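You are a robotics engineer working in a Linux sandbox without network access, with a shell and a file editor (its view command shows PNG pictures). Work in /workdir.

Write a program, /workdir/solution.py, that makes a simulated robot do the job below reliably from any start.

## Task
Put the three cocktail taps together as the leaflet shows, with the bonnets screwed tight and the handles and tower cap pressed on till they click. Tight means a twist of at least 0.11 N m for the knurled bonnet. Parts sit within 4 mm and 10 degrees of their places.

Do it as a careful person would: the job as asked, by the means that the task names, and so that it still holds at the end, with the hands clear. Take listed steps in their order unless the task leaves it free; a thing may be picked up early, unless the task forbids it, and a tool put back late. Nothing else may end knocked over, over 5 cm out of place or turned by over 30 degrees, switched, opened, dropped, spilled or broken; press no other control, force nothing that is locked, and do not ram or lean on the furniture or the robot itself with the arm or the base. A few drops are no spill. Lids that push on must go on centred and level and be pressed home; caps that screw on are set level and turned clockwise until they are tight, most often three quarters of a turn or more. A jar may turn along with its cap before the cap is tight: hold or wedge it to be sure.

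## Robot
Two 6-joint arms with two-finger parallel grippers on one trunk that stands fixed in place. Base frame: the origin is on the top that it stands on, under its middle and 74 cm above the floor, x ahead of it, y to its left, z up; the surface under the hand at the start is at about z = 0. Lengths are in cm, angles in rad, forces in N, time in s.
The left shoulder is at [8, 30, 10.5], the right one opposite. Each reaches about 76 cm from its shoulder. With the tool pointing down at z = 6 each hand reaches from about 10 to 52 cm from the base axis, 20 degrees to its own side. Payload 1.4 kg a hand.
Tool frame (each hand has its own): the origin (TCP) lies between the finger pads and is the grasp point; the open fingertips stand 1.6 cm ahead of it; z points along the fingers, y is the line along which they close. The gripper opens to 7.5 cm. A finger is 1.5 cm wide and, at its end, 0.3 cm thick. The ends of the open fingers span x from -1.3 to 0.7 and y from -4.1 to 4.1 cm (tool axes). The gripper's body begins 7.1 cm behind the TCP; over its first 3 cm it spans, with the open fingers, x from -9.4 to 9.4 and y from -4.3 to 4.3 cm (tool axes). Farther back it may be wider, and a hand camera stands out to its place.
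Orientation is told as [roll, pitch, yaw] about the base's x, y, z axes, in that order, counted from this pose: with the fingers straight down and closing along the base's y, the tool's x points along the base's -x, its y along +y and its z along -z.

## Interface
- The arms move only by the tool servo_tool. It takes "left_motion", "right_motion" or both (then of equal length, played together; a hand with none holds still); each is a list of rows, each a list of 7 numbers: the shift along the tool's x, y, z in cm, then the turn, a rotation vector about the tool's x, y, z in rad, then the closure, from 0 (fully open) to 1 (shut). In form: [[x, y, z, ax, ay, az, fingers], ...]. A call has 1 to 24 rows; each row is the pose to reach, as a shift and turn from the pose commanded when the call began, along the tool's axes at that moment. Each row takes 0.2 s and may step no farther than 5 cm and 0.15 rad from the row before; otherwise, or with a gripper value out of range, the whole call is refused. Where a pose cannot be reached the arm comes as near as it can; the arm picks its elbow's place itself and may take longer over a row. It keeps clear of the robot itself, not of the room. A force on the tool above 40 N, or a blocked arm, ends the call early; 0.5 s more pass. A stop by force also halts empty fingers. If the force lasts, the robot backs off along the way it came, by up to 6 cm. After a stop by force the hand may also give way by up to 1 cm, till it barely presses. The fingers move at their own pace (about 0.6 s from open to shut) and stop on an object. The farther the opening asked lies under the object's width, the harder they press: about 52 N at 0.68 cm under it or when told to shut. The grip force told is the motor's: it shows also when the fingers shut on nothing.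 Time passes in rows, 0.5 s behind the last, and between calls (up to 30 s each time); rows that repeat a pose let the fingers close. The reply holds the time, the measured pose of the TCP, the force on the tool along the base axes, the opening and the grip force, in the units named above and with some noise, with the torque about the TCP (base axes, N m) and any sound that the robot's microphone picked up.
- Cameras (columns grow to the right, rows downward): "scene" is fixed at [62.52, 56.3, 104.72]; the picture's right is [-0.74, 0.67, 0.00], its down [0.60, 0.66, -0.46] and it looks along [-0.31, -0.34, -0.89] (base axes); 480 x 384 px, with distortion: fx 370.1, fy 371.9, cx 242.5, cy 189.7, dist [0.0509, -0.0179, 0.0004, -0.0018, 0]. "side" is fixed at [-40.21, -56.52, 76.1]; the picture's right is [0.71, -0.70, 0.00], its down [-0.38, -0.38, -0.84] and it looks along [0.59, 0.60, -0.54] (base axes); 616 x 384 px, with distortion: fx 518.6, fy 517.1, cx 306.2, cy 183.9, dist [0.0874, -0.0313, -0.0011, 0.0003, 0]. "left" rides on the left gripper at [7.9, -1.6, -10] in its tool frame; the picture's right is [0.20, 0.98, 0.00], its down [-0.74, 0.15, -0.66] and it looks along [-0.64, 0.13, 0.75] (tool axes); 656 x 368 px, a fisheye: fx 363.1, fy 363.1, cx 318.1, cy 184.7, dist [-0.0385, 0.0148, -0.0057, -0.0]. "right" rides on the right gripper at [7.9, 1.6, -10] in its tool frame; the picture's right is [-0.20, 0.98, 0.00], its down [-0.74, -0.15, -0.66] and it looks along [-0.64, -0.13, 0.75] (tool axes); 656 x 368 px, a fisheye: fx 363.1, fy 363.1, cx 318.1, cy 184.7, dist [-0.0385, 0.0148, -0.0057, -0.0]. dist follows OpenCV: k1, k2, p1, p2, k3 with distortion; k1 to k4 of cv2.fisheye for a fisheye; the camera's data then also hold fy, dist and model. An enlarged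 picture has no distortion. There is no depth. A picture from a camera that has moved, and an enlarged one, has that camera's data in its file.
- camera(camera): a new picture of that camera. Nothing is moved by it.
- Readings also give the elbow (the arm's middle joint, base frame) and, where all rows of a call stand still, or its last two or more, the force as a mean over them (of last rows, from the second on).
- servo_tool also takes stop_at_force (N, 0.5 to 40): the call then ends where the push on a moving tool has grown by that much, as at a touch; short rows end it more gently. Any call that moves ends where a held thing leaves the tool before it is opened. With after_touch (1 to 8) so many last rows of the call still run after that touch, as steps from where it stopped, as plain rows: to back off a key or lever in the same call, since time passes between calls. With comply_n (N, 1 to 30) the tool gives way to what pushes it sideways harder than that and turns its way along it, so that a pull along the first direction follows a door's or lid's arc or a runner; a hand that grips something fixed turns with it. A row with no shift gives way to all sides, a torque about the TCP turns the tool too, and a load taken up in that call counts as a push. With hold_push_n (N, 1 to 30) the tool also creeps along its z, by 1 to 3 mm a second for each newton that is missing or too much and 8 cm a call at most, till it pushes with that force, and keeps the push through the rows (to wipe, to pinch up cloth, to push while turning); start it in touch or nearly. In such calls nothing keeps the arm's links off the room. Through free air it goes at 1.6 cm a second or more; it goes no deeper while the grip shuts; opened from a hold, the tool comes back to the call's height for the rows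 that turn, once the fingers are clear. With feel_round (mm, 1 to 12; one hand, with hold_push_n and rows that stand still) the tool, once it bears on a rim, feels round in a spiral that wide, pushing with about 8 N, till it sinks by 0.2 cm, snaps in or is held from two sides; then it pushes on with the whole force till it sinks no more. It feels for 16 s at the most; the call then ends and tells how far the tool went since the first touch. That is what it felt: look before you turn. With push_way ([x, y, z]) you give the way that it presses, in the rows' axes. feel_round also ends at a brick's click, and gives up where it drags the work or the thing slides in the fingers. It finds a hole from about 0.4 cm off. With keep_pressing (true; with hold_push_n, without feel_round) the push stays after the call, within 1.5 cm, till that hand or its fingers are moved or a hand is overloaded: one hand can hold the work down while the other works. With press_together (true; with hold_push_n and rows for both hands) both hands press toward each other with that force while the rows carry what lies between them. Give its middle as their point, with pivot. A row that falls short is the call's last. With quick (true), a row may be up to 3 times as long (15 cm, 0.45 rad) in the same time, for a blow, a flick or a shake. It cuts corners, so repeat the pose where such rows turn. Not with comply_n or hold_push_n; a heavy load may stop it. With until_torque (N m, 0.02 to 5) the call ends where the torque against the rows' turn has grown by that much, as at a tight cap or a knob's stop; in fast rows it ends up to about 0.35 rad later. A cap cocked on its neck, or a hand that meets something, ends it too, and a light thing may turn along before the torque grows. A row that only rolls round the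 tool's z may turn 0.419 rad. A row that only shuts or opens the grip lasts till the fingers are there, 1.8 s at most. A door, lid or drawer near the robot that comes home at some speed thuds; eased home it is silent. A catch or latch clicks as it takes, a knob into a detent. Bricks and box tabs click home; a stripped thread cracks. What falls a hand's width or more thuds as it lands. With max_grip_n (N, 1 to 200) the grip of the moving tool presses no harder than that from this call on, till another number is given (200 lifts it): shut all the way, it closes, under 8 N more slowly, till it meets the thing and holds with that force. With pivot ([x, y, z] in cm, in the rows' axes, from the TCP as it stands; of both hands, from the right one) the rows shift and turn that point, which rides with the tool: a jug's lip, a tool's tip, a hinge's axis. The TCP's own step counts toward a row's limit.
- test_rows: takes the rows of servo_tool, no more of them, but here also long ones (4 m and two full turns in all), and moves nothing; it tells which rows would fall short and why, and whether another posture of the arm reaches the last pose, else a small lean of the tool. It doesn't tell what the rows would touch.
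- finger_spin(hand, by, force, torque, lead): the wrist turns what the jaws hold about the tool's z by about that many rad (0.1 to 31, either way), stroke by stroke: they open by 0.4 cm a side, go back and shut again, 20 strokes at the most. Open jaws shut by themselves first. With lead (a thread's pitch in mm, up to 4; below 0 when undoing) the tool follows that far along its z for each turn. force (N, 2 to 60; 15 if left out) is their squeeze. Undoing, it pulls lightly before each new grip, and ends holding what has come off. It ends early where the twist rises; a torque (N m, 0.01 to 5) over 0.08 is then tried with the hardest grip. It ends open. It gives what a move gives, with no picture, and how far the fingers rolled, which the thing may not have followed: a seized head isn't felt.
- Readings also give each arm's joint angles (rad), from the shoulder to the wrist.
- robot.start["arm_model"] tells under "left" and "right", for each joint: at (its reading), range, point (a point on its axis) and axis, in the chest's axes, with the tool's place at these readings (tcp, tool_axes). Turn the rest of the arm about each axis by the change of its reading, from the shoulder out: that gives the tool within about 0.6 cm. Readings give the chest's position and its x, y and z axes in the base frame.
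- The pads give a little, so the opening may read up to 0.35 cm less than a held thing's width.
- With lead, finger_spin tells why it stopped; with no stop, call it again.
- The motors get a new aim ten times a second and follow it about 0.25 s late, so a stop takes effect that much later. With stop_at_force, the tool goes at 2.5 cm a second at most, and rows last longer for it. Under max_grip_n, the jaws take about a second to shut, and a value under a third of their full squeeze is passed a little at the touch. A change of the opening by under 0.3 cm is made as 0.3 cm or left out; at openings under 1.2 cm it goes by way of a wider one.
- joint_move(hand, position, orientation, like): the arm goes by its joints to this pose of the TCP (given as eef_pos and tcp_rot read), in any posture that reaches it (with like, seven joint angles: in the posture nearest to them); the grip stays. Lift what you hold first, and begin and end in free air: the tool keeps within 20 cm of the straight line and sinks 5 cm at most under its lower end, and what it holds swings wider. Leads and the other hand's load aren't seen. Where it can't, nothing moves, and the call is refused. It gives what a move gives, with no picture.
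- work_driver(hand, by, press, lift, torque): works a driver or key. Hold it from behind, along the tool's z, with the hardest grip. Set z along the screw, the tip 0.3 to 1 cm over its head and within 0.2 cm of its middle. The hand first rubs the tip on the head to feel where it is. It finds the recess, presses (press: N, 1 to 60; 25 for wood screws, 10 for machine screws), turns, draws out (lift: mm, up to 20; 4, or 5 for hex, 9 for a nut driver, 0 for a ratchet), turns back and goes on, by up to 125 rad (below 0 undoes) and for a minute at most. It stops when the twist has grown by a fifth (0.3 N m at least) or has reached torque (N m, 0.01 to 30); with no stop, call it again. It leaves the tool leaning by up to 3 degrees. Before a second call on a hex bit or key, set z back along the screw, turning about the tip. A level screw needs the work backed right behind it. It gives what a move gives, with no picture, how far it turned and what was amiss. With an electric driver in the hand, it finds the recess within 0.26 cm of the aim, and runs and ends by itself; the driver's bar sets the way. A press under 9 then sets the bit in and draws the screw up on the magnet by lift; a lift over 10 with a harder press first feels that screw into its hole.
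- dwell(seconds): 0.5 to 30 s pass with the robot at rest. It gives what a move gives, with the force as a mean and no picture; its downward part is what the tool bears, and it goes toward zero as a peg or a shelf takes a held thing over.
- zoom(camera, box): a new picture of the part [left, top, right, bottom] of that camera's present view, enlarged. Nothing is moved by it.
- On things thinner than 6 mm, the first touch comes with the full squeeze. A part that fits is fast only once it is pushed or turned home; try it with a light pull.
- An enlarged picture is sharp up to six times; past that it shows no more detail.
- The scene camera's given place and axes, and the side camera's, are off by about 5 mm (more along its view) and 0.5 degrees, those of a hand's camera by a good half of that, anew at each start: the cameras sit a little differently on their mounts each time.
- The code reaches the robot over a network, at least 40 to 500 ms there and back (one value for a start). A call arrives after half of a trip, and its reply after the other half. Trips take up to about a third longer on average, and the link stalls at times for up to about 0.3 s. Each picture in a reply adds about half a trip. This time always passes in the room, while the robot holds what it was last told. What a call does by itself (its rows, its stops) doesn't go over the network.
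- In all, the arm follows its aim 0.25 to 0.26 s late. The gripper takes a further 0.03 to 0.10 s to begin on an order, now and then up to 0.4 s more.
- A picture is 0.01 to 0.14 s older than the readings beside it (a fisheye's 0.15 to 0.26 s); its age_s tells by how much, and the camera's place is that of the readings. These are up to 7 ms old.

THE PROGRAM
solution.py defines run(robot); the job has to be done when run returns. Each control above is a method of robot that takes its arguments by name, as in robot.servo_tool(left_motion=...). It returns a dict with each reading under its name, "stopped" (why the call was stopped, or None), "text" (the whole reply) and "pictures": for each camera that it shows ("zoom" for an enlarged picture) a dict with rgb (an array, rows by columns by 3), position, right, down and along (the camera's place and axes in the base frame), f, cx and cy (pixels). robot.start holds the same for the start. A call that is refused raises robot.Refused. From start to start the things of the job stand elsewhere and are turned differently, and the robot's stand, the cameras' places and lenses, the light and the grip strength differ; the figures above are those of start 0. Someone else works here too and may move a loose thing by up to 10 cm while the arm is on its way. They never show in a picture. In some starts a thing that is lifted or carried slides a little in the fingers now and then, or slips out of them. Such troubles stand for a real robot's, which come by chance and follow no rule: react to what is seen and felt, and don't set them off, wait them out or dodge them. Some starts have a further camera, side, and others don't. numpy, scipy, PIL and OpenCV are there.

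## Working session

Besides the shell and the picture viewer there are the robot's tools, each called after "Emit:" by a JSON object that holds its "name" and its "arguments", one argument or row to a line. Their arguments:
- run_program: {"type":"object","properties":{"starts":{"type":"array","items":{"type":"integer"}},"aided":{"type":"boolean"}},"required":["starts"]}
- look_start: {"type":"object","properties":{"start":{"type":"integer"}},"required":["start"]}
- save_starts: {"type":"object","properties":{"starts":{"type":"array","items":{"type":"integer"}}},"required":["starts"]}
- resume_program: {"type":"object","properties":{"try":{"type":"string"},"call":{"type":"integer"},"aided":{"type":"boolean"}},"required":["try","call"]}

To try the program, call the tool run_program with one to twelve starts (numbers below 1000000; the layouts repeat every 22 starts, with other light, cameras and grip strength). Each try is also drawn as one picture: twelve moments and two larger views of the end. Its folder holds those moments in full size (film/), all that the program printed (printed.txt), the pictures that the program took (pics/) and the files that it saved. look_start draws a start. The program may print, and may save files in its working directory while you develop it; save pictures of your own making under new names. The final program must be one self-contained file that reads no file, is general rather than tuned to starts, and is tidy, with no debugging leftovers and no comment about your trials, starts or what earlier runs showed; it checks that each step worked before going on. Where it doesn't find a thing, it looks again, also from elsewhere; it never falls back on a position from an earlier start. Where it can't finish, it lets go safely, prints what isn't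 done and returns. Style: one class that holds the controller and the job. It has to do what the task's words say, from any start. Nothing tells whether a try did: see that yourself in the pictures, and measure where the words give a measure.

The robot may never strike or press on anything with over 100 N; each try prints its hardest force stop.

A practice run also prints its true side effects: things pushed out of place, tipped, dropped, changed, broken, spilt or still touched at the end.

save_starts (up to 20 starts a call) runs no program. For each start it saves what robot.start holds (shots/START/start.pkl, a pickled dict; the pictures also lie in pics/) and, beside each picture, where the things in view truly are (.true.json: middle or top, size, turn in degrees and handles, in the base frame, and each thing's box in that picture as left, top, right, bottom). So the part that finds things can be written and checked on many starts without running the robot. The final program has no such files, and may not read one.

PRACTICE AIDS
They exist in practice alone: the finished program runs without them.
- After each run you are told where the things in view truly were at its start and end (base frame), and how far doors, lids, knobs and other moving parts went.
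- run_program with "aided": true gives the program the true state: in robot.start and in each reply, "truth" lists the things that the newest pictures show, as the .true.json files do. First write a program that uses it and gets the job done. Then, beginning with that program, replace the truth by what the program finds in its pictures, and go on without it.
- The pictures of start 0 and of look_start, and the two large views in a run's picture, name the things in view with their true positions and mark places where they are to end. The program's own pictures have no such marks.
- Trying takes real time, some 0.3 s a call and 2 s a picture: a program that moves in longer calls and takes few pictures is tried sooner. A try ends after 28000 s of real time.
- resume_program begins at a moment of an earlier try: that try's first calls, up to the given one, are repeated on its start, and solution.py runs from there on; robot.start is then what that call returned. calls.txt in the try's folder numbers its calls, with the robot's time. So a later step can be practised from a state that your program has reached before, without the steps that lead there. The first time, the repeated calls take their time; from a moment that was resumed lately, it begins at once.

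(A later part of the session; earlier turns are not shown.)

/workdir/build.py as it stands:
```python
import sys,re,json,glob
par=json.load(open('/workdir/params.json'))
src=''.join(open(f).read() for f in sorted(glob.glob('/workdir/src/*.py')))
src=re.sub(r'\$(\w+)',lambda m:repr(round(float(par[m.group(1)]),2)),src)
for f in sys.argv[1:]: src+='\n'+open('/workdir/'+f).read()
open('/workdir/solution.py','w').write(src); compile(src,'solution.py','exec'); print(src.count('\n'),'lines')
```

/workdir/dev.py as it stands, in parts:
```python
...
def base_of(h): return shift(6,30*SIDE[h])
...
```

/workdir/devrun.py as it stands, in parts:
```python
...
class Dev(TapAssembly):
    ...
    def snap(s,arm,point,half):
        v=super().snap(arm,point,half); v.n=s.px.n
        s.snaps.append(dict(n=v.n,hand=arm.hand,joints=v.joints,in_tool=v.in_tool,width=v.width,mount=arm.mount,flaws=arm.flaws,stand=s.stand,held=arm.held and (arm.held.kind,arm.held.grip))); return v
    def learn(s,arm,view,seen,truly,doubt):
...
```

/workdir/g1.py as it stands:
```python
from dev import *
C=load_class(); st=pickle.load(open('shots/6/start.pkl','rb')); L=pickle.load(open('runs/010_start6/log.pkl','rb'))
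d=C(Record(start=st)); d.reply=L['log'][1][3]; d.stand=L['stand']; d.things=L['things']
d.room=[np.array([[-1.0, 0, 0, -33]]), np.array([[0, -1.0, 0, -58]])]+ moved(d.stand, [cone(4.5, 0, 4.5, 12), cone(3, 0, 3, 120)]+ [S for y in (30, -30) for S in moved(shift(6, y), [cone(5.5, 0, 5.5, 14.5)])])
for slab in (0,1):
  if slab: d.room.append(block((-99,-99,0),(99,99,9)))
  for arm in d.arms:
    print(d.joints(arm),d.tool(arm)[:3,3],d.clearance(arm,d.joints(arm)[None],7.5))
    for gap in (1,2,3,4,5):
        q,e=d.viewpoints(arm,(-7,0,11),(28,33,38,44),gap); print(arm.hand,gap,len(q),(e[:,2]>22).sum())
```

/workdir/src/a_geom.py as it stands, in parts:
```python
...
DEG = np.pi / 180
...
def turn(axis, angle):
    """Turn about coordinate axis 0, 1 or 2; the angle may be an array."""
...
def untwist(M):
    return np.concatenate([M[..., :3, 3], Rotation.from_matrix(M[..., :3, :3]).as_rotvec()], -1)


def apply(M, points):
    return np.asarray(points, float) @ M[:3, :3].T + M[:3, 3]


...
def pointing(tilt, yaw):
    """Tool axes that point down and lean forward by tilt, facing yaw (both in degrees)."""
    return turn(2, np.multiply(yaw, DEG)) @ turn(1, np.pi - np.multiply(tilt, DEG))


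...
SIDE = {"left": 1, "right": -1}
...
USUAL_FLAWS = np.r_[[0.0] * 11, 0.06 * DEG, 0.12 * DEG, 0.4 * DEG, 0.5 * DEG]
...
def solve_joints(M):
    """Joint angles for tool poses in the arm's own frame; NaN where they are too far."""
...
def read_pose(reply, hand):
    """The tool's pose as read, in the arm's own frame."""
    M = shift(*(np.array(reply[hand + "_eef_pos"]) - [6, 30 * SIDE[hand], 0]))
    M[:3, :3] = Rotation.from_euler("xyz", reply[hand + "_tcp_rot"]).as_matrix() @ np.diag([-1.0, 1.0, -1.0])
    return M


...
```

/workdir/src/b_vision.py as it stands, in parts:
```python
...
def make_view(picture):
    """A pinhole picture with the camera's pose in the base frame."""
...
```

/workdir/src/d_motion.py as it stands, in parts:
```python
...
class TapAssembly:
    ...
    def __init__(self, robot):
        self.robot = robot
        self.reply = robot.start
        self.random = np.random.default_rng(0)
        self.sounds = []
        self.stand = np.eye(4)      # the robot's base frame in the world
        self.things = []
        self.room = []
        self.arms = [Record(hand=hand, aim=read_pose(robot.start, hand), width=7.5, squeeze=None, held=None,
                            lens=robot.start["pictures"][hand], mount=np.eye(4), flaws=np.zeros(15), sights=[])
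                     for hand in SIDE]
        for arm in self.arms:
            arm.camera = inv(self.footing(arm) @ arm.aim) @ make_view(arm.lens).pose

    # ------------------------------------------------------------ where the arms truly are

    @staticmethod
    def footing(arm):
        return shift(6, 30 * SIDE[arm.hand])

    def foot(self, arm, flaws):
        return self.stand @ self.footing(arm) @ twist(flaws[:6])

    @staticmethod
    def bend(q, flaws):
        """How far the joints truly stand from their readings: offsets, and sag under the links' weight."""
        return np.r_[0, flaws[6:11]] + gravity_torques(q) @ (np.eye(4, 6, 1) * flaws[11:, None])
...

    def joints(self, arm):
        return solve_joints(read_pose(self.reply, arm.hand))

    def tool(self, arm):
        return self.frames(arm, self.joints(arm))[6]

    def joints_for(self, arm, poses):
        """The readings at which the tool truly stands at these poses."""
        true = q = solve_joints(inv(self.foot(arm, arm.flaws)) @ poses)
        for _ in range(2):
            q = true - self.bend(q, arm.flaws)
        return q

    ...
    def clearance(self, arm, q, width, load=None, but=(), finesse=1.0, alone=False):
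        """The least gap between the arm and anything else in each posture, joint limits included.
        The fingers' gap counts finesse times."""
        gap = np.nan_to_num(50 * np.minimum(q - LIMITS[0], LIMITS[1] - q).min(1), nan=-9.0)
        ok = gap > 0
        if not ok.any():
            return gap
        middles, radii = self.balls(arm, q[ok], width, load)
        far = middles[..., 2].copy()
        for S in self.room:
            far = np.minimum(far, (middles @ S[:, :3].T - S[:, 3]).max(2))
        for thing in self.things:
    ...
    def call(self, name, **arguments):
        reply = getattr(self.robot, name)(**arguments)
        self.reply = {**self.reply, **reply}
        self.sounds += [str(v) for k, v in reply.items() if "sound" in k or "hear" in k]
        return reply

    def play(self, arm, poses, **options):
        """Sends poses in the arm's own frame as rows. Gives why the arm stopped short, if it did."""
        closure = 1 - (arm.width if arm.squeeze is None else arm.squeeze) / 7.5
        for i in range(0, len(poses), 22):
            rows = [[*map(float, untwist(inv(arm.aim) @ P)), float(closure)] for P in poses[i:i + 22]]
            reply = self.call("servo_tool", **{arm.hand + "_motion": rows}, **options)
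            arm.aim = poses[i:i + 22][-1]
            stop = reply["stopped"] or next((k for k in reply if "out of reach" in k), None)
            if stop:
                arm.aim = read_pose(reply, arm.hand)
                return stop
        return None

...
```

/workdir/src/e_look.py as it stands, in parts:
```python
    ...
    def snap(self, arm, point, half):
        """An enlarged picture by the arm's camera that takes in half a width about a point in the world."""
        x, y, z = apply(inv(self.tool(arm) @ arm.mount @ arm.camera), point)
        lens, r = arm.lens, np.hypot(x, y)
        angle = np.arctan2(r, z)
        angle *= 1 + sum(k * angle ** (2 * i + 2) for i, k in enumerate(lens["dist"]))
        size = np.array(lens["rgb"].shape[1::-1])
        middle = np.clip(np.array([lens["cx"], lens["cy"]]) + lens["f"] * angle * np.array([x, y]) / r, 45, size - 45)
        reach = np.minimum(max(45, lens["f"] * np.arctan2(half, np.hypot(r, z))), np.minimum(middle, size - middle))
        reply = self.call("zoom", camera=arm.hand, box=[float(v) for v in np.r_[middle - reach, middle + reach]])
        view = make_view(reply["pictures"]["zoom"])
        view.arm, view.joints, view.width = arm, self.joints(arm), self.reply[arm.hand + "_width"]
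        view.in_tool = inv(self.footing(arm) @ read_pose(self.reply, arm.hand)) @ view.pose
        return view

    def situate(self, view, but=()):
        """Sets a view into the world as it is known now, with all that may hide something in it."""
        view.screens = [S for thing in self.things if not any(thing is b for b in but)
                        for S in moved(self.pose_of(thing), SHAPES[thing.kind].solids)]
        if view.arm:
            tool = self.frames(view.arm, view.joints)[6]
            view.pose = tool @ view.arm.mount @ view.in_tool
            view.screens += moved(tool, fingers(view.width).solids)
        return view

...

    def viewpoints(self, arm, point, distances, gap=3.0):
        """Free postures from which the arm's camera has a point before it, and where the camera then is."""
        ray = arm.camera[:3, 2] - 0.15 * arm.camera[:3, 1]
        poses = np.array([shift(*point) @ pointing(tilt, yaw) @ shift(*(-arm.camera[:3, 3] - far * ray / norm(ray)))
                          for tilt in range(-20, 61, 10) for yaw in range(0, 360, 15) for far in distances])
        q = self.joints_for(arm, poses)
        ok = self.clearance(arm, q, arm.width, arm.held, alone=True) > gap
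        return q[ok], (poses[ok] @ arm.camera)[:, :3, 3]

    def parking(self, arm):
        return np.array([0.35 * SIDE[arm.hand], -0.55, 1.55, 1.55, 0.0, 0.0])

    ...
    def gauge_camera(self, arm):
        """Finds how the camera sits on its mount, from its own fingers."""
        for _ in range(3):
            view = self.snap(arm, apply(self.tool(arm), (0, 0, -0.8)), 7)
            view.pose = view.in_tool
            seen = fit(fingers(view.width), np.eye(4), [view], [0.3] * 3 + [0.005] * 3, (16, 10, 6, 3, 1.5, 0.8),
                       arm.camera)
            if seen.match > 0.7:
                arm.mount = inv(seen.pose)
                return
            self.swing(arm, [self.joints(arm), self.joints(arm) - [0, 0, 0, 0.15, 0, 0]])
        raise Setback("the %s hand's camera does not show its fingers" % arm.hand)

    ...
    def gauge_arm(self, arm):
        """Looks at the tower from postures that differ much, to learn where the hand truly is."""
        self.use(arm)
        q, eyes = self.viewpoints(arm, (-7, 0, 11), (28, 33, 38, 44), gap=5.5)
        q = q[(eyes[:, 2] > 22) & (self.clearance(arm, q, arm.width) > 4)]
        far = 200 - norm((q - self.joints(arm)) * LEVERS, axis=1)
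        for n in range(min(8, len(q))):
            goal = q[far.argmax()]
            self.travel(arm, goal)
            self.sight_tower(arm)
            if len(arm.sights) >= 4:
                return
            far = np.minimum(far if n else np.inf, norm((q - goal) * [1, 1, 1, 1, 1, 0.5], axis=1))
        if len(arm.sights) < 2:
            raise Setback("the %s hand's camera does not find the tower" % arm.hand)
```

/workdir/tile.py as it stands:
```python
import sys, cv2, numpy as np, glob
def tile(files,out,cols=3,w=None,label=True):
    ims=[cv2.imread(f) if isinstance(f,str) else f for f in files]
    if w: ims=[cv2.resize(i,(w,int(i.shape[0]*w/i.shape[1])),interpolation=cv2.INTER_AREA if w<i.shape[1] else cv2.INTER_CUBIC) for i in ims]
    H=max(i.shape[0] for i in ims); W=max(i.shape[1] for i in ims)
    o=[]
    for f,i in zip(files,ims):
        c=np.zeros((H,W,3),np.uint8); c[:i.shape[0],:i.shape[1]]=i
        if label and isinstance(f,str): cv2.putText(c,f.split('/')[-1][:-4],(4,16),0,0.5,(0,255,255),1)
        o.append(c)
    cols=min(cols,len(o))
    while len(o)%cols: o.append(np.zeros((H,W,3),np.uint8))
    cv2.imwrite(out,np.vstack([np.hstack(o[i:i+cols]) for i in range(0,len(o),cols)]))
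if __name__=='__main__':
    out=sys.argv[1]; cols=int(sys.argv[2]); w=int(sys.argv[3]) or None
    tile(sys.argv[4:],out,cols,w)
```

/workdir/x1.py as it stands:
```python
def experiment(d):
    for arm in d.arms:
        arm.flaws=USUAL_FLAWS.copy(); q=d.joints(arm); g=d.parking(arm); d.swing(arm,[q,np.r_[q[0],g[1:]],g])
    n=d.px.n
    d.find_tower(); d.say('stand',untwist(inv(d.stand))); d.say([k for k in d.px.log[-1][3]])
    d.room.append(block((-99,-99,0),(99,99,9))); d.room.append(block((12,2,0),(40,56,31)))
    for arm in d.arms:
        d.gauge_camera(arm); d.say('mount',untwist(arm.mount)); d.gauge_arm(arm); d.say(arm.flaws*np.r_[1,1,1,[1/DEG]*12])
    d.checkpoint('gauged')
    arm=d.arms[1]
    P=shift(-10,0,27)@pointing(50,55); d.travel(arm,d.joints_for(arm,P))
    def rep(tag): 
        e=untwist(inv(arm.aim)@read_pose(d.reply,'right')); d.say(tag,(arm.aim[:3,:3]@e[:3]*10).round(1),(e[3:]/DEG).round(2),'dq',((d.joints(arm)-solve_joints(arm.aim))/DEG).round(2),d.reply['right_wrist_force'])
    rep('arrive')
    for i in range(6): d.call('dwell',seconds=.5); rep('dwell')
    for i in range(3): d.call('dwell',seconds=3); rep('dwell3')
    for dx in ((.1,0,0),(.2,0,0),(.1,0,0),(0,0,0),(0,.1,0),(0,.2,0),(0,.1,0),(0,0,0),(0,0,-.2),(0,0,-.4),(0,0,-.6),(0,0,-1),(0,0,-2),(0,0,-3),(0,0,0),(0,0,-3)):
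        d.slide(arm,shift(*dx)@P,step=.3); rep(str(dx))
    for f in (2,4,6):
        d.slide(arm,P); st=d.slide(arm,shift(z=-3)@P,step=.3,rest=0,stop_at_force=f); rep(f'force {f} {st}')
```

```bash
cd /workdir; cat > g2.py <<'EOF'
from dev import *
L=pickle.load(open('runs/008_start6/log.pkl','rb')); st=pickle.load(open('shots/6/start.pkl','rb'))
for e in L[1:12]:
    h=e['h']; lens=st['pictures'][h]; K=inv(base_of(h)@read_pose(st,h))@make_view(lens).pose
    V=inv(K)@inv(base_of(h)@read_pose(e['read'],h))@make_view(e['pic']).pose
    print(untwist(V),V[:3,2],V[:3,0],e['pic']['cx'],e['pic']['cy'],e['pic']['f'])
L=pickle.load(open('runs/009_start3/log.pkl','rb')); st=pickle.load(open('shots/3/start.pkl','rb'))
for e in L[6:9]:
    h=e['h']; lens=st['pictures'][h]; K=inv(base_of(h)@read_pose(st,h))@make_view(lens).pose
    V=inv(K)@inv(base_of(h)@read_pose(e['read'],h))@make_view(e['pic']).pose
    print(untwist(V).round(4).tolist(),e['pic']['cx'],e['pic']['cy'],e['pic']['f'],(320-318.1)/363.1,(200-184.7)/363.1)
L=pickle.load(open('runs/010_start6/log.pkl','rb')); print(L['log'][-1][2],L['log'][-1][3]['text'],untwist(inv(L['arms'][0]['camera'])@L['snaps'][0]['in_tool']).round(4).tolist())
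EOF
python3 g2.py; cat runs/010_start6/pics/005*.json
```

```text
[-0.017  0.002 -0.036 -0.002 -0.001 -0.002] [-0.001  0.002  1.   ] [ 1.    -0.002  0.001] 379.6 462.2 479.2
[-0.004 -0.065 -0.029 -0.001  0.001 -0.001] [0.001 0.001 1.   ] [ 1.    -0.001 -0.001] 376.0 463.0 475.9
[ 0.006  0.014 -0.064  0.001 -0.001 -0.002] [-0.001 -0.001  1.   ] [ 1.    -0.002  0.001] 377.6 479.5 519.4
[-0.012 -0.014  0.    -0.001  0.001 -0.001] [0.001 0.001 1.   ] [ 1.    -0.001 -0.001] 352.0 461.4 469.7
[ 0.026 -0.02   0.033 -0.003  0.    -0.002] [0.    0.003 1.   ] [ 1.    -0.002 -0.   ] 384.7 482.5 527.8
[-0.006 -0.029  0.011 -0.001  0.    -0.002] [0.    0.001 1.   ] [ 1.    -0.002 -0.   ] 397.4 756.0 1383.9
[-0.006 -0.029  0.011 -0.001  0.    -0.002] [0.    0.001 1.   ] [ 1.    -0.002 -0.   ] 379.4 614.6 1649.8
[ 0.004  0.013  0.014 -0.001  0.    -0.002] [0.    0.001 1.   ] [ 1.    -0.002 -0.   ] 407.2 824.6 2008.7
[-0.003 -0.013 -0.017 -0.002  0.001 -0.001] [0.001 0.002 1.   ] [ 1.    -0.001 -0.001] 452.6 798.9 1819.4
[ 0.021 -0.086 -0.025 -0.     0.001  0.   ] [0.001 0.    1.   ] [ 1.     0.    -0.001] 340.9 797.1 2014.1
[-0.002 -0.003  0.033  0.001  0.001 -0.   ] [ 0.001 -0.001  1.   ] [ 1.    -0.    -0.001] 274.8 694.1 1403.8
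[-0.0399, -0.007, -0.059, -0.0005, 0.0013, -0.0019] 323.1 291.3 622.7 0.0052327182594326 0.042137152299642
[-0.0106, -0.0108, -0.0464, -0.0008, 0.0001, -0.0021] 323.1 291.3 622.7 0.0052327182594326 0.042137152299642
[-0.0298, -0.0065, -0.0433, -0.0004, 0.0008, -0.0016] 323.1 291.3 622.7 0.0052327182594326 0.042137152299642
{'camera': 'left', 'box': [128.31837795832058, 0.8066245337996065, 506.1519903487862, 368.0]} 1.38 times; it has an f, cx and cy of its own [-0.0268, -0.016, 0.0324, 0.0011, 0.0016, -0.0004]
{"position": [20.23, 51.19, 118.31], "right": [-0.9901, -0.1401, 0.0], "down": [-0.1333, 0.942, -0.3081], "along": [0.0432, -0.305, -0.9514], "f": 412.0, "cx": 306.5, "cy": 184.3, "age_s": 0.044}
```

```bash
cd /workdir; python3 - <<'EOF'
def sub(f,*pairs):
    s=open(f).read()
    for a,b in pairs:
        assert s.count(a)==1,(a,s.count(a)); s=s.replace(a,b)
    open(f,'w').write(s)
open('/workdir/ed.py','w').write('''def sub(f,*pairs):
    f='/workdir/'+f; s=open(f).read()
    for a,b in pairs:
        assert s.count(a)==1,(a,s.count(a)); s=s.replace(a,b)
    open(f,'w').write(s)
def swap(f,start,end,new):
    f='/workdir/'+f; s=open(f).read(); assert s.count(start)==1,(start,s.count(start)); i=s.index(start); j=s.index(end,i+len(start)) if end else len(s)
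    open(f,'w').write(s[:i]+new+s[j:])
''')
from ed import *
swap('src/d_motion.py','        self.arms = [Record(','    # -----','''        self.arms = []
        for hand in SIDE:
            arm = Record(hand=hand, lens=robot.start["pictures"][hand], width=7.5, squeeze=None, held=None,
                         flaws=USUAL_FLAWS, sights=[])
            arm.aim = arm.read = read_pose(robot.start, hand)       # as commanded and as read
            arm.eye = arm.camera = inv(self.footing(arm) @ arm.read) @ make_view(arm.lens).pose     # true and as told
            self.arms.append(arm)

''')
sub('src/d_motion.py',('''    def joints(self, arm):
        return solve_joints(read_pose(self.reply, arm.hand))''','''    @staticmethod
    def joints(arm):
        return solve_joints(arm.read)'''),('50 * np.minimum(q - LIM','150 * np.minimum(q - LIM'),
('''        self.reply = {**self.reply, **reply}
''','''        if "t" in reply:
            self.reply = reply
            for arm in self.arms:
                arm.read = read_pose(reply, arm.hand)
'''),("arm.aim = read_pose(reply, arm.hand)\n                return","arm.aim = arm.read\n                return"))
sub('src/e_look.py',('self.tool(arm) @ arm.mount @ arm.camera','self.tool(arm) @ arm.eye'),
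('''        view.arm, view.joints, view.width = arm, self.joints(arm), self.reply[arm.hand + "_width"]
        view.in_tool = inv(self.footing(arm) @ read_pose(self.reply, arm.hand)) @ view.pose
''','''        view.told = inv(self.footing(arm)) @ view.pose
        arm.read = view.told @ inv(arm.camera)
        view.arm, view.joints, view.width = arm, self.joints(arm), self.reply[arm.hand + "_width"]
'''),('tool @ view.arm.mount @ view.in_tool','tool @ view.arm.eye'),
('''            view.pose = view.in_tool
''','''            view.pose = arm.camera = inv(read_pose(self.call("dwell", seconds=0.5), arm.hand)) @ view.told
'''),('arm.mount = inv(seen.pose)','arm.eye = inv(seen.pose) @ arm.camera'),
('''        q, eyes = self.viewpoints(arm, (-7, 0, 11), (28, 33, 38, 44), gap=5.5)
        q = q[(eyes[:, 2] > 22) & (self.clearance(arm, q, arm.width) > 4)]
''','''        q, eyes = self.viewpoints(arm, (-7, 0, 11), 24, 42, gap=4.5)
        q = q[eyes[:, 2] > 22]
'''))
swap('src/e_look.py','    def viewpoints(','    def parking','''    def viewpoints(self, arm, point, near, far, gap=2.5, count=4000):
        """Free postures in which the arm's camera has a point before it, and where the camera then is."""
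        tilt, yaw, roll, u, v, depth = self.random.uniform((-25, 0, -25, -0.25, -0.35, near),
                                                           (65, 360, 25, 0.25, 0.05, far), (count, 6)).T
        rays = np.c_[u, v, np.ones(count)]
        poses = pointing(tilt, yaw) @ turn(0, roll * DEG)
        in_tool = apply(arm.eye, rays * (depth / norm(rays, axis=1))[:, None])
        poses[:, :3, 3] = point - (poses[:, :3, :3] @ in_tool[..., None])[..., 0]
        q = self.joints_for(arm, poses)
        ok = self.clearance(arm, q, arm.width, arm.held) > gap
        return q[ok], (poses[ok] @ arm.eye)[:, :3, 3]

''')
sub('devrun.py',('in_tool=v.in_tool,width=v.width,mount=arm.mount,','told=v.told,width=v.width,eye=arm.eye,'))
sub('x1.py',('untwist(arm.mount)','untwist(arm.eye@inv(arm.camera))'))
sub('g1.py',("(28,33,38,44),gap","24,42,gap"),("d.reply=L['log'][1][3];","d.reply=L['log'][1][3]; [setattr(a,'read',read_pose(d.reply,a.hand)) for a in d.arms];"),("(0,1)","(1,)"),("(1,2,3,4,5)","(3,4.5)"))
EOF
python3 g1.py; python3 build.py devrun.py x1.py
```

```text
[ 0.343 -0.549  1.55   1.551 -0.005 -0.002] [-14.694  24.794  23.833] [5.653]
left 3 86 65
left 4.5 31 29
[-0.35  -0.546  1.546  1.554 -0.001 -0.001] [-14.789 -48.207  23.884] [5.682]
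right 3 217 136
right 4.5 119 78
937 lines
```

Emit:
{"name": "run_program", "arguments": {
  "starts": [6],
  "aided": true
}}

```text
start 6: the program ran to its end; ended at 119 s after 61 calls; force stops 0; side effects: none; picture: runs/011_start6/film.png
truly, at the start (base frame, cm): drip tray middle [22.4, 43.2, 1.1], turned -107.0 degrees; drip grate middle [37.2, 42.0, 1.6], turned -97.0 degrees; negroni badge middle [40.6, -21.6, 4.7], turned -99.0 degrees; valve lever middle [36.5, -13.9, 2.8], turned -99.0 degrees; nylon bush middle [29.1, -11.8, 0.5], turned -92.0 degrees; spritz badge middle [39.5, -28.5, 4.7], turned -99.0 degrees; valve lever middle [35.4, -20.8, 2.8], turned -99.0 degrees; nylon bush middle [12.0, -11.4, 0.5], turned -74.0 degrees; mojito badge middle [41.7, -14.7, 4.7], turned -99.0 degrees; valve lever middle [34.4, -27.7, 2.8], turned -99.0 degrees; nylon bush middle [24.8, -26.9, 0.5], turned -80.0 degrees; tower cap middle [48.1, 35.6, 1.5], turned -78.0 degrees; knurled bonnet middle [15.3, -6.5, 1.1], turned -101.0 degrees; tap handle middle [46.8, -15.5, 5.5], turned -99.0 degrees; knurled bonnet middle [17.1, -24.2, 1.1], turned -96.0 degrees; tap handle middle [45.7, -22.4, 5.5], turned -99.0 degrees
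truly, at the end (base frame, cm): drip tray middle [22.4, 43.2, 1.1], turned -107.0 degrees; drip grate middle [37.2, 42.0, 1.6], turned -97.0 degrees; negroni badge middle [40.6, -21.6, 4.7], turned -99.0 degrees; valve lever middle [36.5, -13.9, 2.8], turned -99.0 degrees; nylon bush middle [29.1, -11.8, 0.5], turned -92.0 degrees; spritz badge middle [39.5, -28.5, 4.7], turned -99.0 degrees; valve lever middle [35.4, -20.8, 2.8], turned -99.0 degrees; nylon bush middle [12.0, -11.4, 0.5], turned -74.0 degrees; mojito badge middle [41.7, -14.7, 4.7], turned -99.0 degrees; valve lever middle [34.4, -27.7, 2.8], turned -99.0 degrees; nylon bush middle [24.8, -26.9, 0.5], turned -80.0 degrees; tower cap middle [48.1, 35.6, 1.5], turned -78.0 degrees; knurled bonnet middle [15.3, -6.5, 1.1], turned -101.0 degrees; tap handle middle [46.8, -15.5, 5.5], turned -99.0 degrees; knurled bonnet middle [17.1, -24.2, 1.1], turned -96.0 degrees; tap handle middle [45.7, -22.4, 5.5], turned -99.0 degrees
calls 61 real 81
```

```bash
cd /workdir; cat $(ls -d runs/* | tail -1)/log.txt
```

```text
[4 6s] stand [38.61 11.7   0.    0.    0.    0.  ]
[4 6s] ['stopped', 'text', '1.02 times; it has an f, cx and cy of its own', 'truth']
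[6 10s] mount [-0.07 -0.01 -0.03 -0.01 -0.    0.  ]
[8 13s] learn left 0.77 [ 0.61 -1.14 -0.07  0.02 -0.03  0.17]
[10 18s] learn left 0.78 [-0.12 -0.34  0.05 -0.88  0.2   0.21]
[12 22s] learn left 0.8 [ 0.03  0.03 -0.08 -0.01  0.57 -0.04]
[15 31s] learn left 0.77 [ 0.08 -0.05  0.03 -0.45  0.03 -0.22]
[15 31s] [-0.2   1.17  0.13  0.18 -0.67  0.38  0.11  0.36  0.3   0.08  0.63  0.02  0.12  0.53  0.47]
[17 33s] mount [-0.1   0.15  0.08  0.   -0.01  0.  ]
[21 44s] learn right 0.76 [ 0.47 -1.31  0.07  1.47  3.85 -2.71]
[23 49s] learn right 0.83 [-0.14  0.41  0.13  0.85 -0.5  -0.44]
[26 59s] learn right 0.81 [ 0.17 -0.25 -0.02  0.29 -0.01 -0.28]
[29 66s] learn right 0.8 [-0.28  0.13  0.09  0.42  0.14  0.16]
[29 66s] [ 0.27  1.06  0.02 -0.61 -0.84  1.04 -0.15 -0.34  0.17  0.71 -3.18  0.03  0.11  0.38  0.89]
[29 66s] checkpoint gauged 53
[30 69s] arrive [ 0.8 -1.   2.2] [0.11 0.08 0.36] dq [-0.19  0.19 -0.83  0.73 -0.05  0.25] [-1.3, -2.7, -2.4]
[31 70s] dwell [ 0.8 -1.   2.3] [0.11 0.08 0.36] dq [-0.19  0.2  -0.87  0.76 -0.05  0.25] [-1.7, -3.0, -3.0]
[32 71s] dwell [ 0.8 -1.   2.3] [0.11 0.08 0.36] dq [-0.19  0.2  -0.87  0.76 -0.05  0.25] [-1.4, -2.2, -2.5]
[33 72s] dwell [ 0.8 -1.   2.4] [0.11 0.08 0.36] dq [-0.19  0.21 -0.91  0.79 -0.05  0.25] [-1.7, -1.5, -3.0]
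[34 73s] dwell [ 0.8 -0.9  2.4] [0.11 0.08 0.36] dq [-0.18  0.23 -0.94  0.79 -0.04  0.25] [-1.9, -1.9, -1.4]
[35 74s] dwell [ 0.8 -0.9  2.4] [0.11 0.08 0.36] dq [-0.18  0.23 -0.94  0.79 -0.04  0.25] [-1.1, -1.8, -2.2]
[36 75s] dwell [ 0.8 -0.9  2.5] [0.11 0.08 0.36] dq [-0.18  0.24 -0.97  0.82 -0.04  0.25] [-1.2, -1.0, -1.4]
[37 79s] dwell3 [ 0.8 -0.8  2.5] [-0.01  0.08  0.36] dq [-0.23  0.24 -0.96  0.79 -0.19  0.22] [-0.9, -1.6, -1.0]
[38 83s] dwell3 [ 0.9 -0.8  2.5] [-0.01  0.08  0.36] dq [-0.24  0.26 -0.98  0.79 -0.2   0.21] [-1.1, -0.9, -1.4]
[39 86s] dwell3 [ 0.9 -0.7  2.5] [0.11 0.08 0.36] dq [-0.18  0.3  -1.04  0.83 -0.04  0.25] [-0.5, -1.0, -0.1]
[40 87s] (0.1, 0, 0) [ 0.8 -1.3  2. ] [0.11 0.2  0.38] dq [-0.22  0.23 -0.92  0.89 -0.09  0.25] [-0.9, -0.7, -0.2]
[41 88s] (0.2, 0, 0) [ 0.5 -0.8  1.8] [0.11 0.09 0.36] dq [-0.13  0.17 -0.72  0.64 -0.01  0.29] [-2.4, -3.1, -2.0]
[42 90s] (0.1, 0, 0) [ 0.5 -0.6  1.2] [0.02 0.15 0.3 ] dq [-0.15  0.2  -0.64  0.59 -0.12  0.21] [0.7, 0.1, 1.5]
[43 91s] (0, 0, 0) [0.4 0.2 1.2] [-0.11  0.16  0.19] dq [-0.13  0.35 -0.82  0.61 -0.23  0.12] [1.3, 0.7, 1.2]
[44 92s] (0, 0.1, 0) [ 0.3 -0.6  1.1] [-0.11  0.16  0.19] dq [-0.17  0.15 -0.55  0.53 -0.27  0.09] [0.2, -2.5, -2.2]
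[45 93s] (0, 0.2, 0) [-0.2 -0.7  1.2] [-0.2   0.17  0.11] dq [-0.14  0.08 -0.47  0.53 -0.33  0.03] [-1.2, -2.8, -2.3]
[46 94s] (0, 0.1, 0) [0.4 0.1 1.1] [-0.11  0.16  0.19] dq [-0.13  0.31 -0.75  0.57 -0.24  0.11] [0.0, -1.5, -1.2]
[47 96s] (0, 0, 0) [ 0.1 -0.2 -1.5] [0.03 0.57 0.16] dq [-0.08  0.41 -0.51  0.67 -0.12  0.14] [2.2, 3.0, 1.9]
[48 97s] (0, 0, -0.2) [ 0.4 -0.1 -1.2] [0.12 0.62 0.24] dq [-0.08  0.57 -0.82  0.88 -0.04  0.23] [2.2, 3.3, 2.2]
[49 98s] (0, 0, -0.4) [-0.1 -0.7 -1.4] [-0.03  0.68  0.17] dq [-0.13  0.4  -0.59  0.86 -0.23  0.13] [0.6, 3.0, 1.9]
[50 99s] (0, 0, -0.6) [-0.1 -0.5 -0.6] [-0.03  0.69  0.17] dq [-0.11  0.51 -0.94  1.1  -0.21  0.15] [0.7, 0.3, 1.5]
[51 101s] (0, 0, -1) [ 0.4 -0.5 -1.9] [-0.03  0.69  0.17] dq [-0.18  0.45 -0.55  0.76 -0.26  0.1 ] [0.2, 3.4, 3.1]
[52 102s] (0, 0, -2) [-0.3 -0.2 -0.7] [-0.08  0.35  0.13] dq [-0.05  0.19 -0.27  0.42 -0.18  0.12] [1.2, 1.9, 1.8]
[53 104s] (0, 0, -3) [ 0.2 -0.5 -1. ] [-0.08  0.36  0.13] dq [-0.15  0.18 -0.2   0.36 -0.25  0.06] [1.1, 2.1, 1.6]
[54 107s] (0, 0, 0) [0.6 1.1 1.3] [-0.15 -0.42  0.23] dq [-0.06 -0.05  0.05 -0.44 -0.14  0.16] [-1.3, -3.3, -3.5]
[55 110s] (0, 0, -3) [ 0.1 -0.1 -1.5] [-0.08  0.42  0.14] dq [-0.11  0.27 -0.22  0.35 -0.22  0.1 ] [1.7, 3.0, 2.1]
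[57 113s] force 2 stopped in row 2 (right hand): the force on the tool changed by as much as was asked; the commanded pose now lies on the row's line, as far along as the tool got [0. 0. 0.] [-0. -0. -0.] dq [0. 0. 0. 0. 0. 0.] [-1.6, -2.2, -2.8]
[59 115s] force 4 stopped in row 2 (right hand): the force on the tool changed by as much as was asked; the commanded pose now lies on the row's line, as far along as the tool got [0. 0. 0.] [ 0. -0. -0.] dq [0. 0. 0. 0. 0. 0.] [-0.9, -2.2, -2.4]
[61 119s] force 6 None [ 0.2 -2.2 -1.8] [0.2  0.7  0.17] dq [-0.18  0.14 -0.2   0.78 -0.04  0.1 ] [1.8, 4.0, 2.0]
```

```bash
cd /workdir; ls; wc -l src/*; cat build.py devrun.py x1.py
```

```text
build.py
chk1.py
dev.py
devrun.py
ed.py
f1.py
f2.py
f3.py
f4.py
f5.py
g1.py
g2.py
kin.py
lib0.py
mk.sh
old
params.json
pics
refine.py
runs
shots
solution.py
src
start0
t1.pkl
t2.pkl
t3_3.pkl
t3_6.pkl
tile.py
tower.py
towers.pkl
view
vis.py
x1.py
  191 src/a_geom.py
  249 src/b_vision.py
  103 src/c_shapes.py
  205 src/d_motion.py
  131 src/e_look.py
  879 total
import sys,re,json,glob
par=json.load(open('/workdir/params.json'))
src=''.join(open(f).read() for f in sorted(glob.glob('/workdir/src/*.py')))
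src=re.sub(r'\$(\w+)',lambda m:repr(round(float(par[m.group(1)]),2)),src)
for f in sys.argv[1:]: src+='\n'+open('/workdir/'+f).read()
open('/workdir/solution.py','w').write(src); compile(src,'solution.py','exec'); print(src.count('\n'),'lines')

import pickle,time,traceback
np.set_printoptions(suppress=True,precision=2,linewidth=200)
class Proxy:
    def __init__(s,r): s.r=r; s.start=r.start; s.Refused=r.Refused; s.log=[]; s.n=0
    def __getattr__(s,name):
        def f(**kw):
            r=getattr(s.r,name)(**kw); s.n+=1
            s.log.append((s.n,name,kw,{k:v for k,v in r.items() if k!='pictures'})); return r
        return f
_fit=fit; FITS=[]
def fit(s,M,views,spread,widths=(6,3,1.5,.8),pivot=np.eye(4)):
    r=_fit(s,M,views,spread,widths,pivot)
    FITS.append(dict(n=getattr(views[0],'n',None),s=s,M0=M,M=r.pose,match=r.match,count=r.count,C=views[0].pose.copy(),screens=views[0].screens,who=sys._getframe(1).f_code.co_name)); return r
import sys
class Dev(TapAssembly):
    def __init__(s,robot):
        s.px=Proxy(robot); s.out=open('log.txt','w'); s.snaps=[]; s.t0=time.time(); super().__init__(s.px)
    def say(s,*a):
        print(f"[{s.px.n} {s.reply['t']:.0f}s]",*[np.round(x,2) if isinstance(x,(float,np.floating)) else x for x in a],file=s.out); s.out.flush()
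    def snap(s,arm,point,half):
        v=super().snap(arm,point,half); v.n=s.px.n
        s.snaps.append(dict(n=v.n,hand=arm.hand,joints=v.joints,told=v.told,width=v.width,eye=arm.eye,flaws=arm.flaws,stand=s.stand,held=arm.held and (arm.held.kind,arm.held.grip))); return v
    def learn(s,arm,view,seen,truly,doubt):
        super().learn(arm,view,seen,truly,doubt); s.say('learn',arm.hand,seen.match,untwist(inv(truly)@seen.pose)*np.r_[1,1,1,[1/DEG]*3])
    def dump(s):
        arms=[{k:v for k,v in vars(a).items() if k!='lens'} for a in s.arms]
        pickle.dump(dict(log=s.px.log,fits=FITS,snaps=s.snaps,arms=arms,stand=s.stand,things=s.things),open('log.pkl','wb'))
    def checkpoint(s,tag):
        st={k:v for k,v in vars(s).items() if k not in('robot','px','out','snaps','t0','reply')}
        pickle.dump(st,open(f'state_{s.px.n}.pkl','wb')); s.say('checkpoint',tag,round(time.time()-s.t0))
def run(robot):
    d=Dev(robot)
    try: experiment(d)
    except Exception: d.say(traceback.format_exc()); print(traceback.format_exc()[-600:])
    d.dump(); print('calls',d.px.n,'real',round(time.time()-d.t0))
def experiment(d):
    for arm in d.arms:
        arm.flaws=USUAL_FLAWS.copy(); q=d.joints(arm); g=d.parking(arm); d.swing(arm,[q,np.r_[q[0],g[1:]],g])
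    n=d.px.n
    d.find_tower(); d.say('stand',untwist(inv(d.stand))); d.say([k for k in d.px.log[-1][3]])
    d.room.append(block((-99,-99,0),(99,99,9))); d.room.append(block((12,2,0),(40,56,31)))
    for arm in d.arms:
        d.gauge_camera(arm); d.say('mount',untwist(arm.eye@inv(arm.camera))); d.gauge_arm(arm); d.say(arm.flaws*np.r_[1,1,1,[1/DEG]*12])
    d.checkpoint('gauged')
    arm=d.arms[1]
    P=shift(-10,0,27)@pointing(50,55); d.travel(arm,d.joints_for(arm,P))
    def rep(tag): 
        e=untwist(inv(arm.aim)@read_pose(d.reply,'right')); d.say(tag,(arm.aim[:3,:3]@e[:3]*10).round(1),(e[3:]/DEG).round(2),'dq',((d.joints(arm)-solve_joints(arm.aim))/DEG).round(2),d.reply['right_wrist_force'])
    rep('arrive')
    for i in range(6): d.call('dwell',seconds=.5); rep('dwell')
    for i in range(3): d.call('dwell',seconds=3); rep('dwell3')
    for dx in ((.1,0,0),(.2,0,0),(.1,0,0),(0,0,0),(0,.1,0),(0,.2,0),(0,.1,0),(0,0,0),(0,0,-.2),(0,0,-.4),(0,0,-.6),(0,0,-1),(0,0,-2),(0,0,-3),(0,0,0),(0,0,-3)):
        d.slide(arm,shift(*dx)@P,step=.3); rep(str(dx))
    for f in (2,4,6):
        d.slide(arm,P); st=d.slide(arm,shift(z=-3)@P,step=.3,rest=0,stop_at_force=f); rep(f'force {f} {st}')
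```

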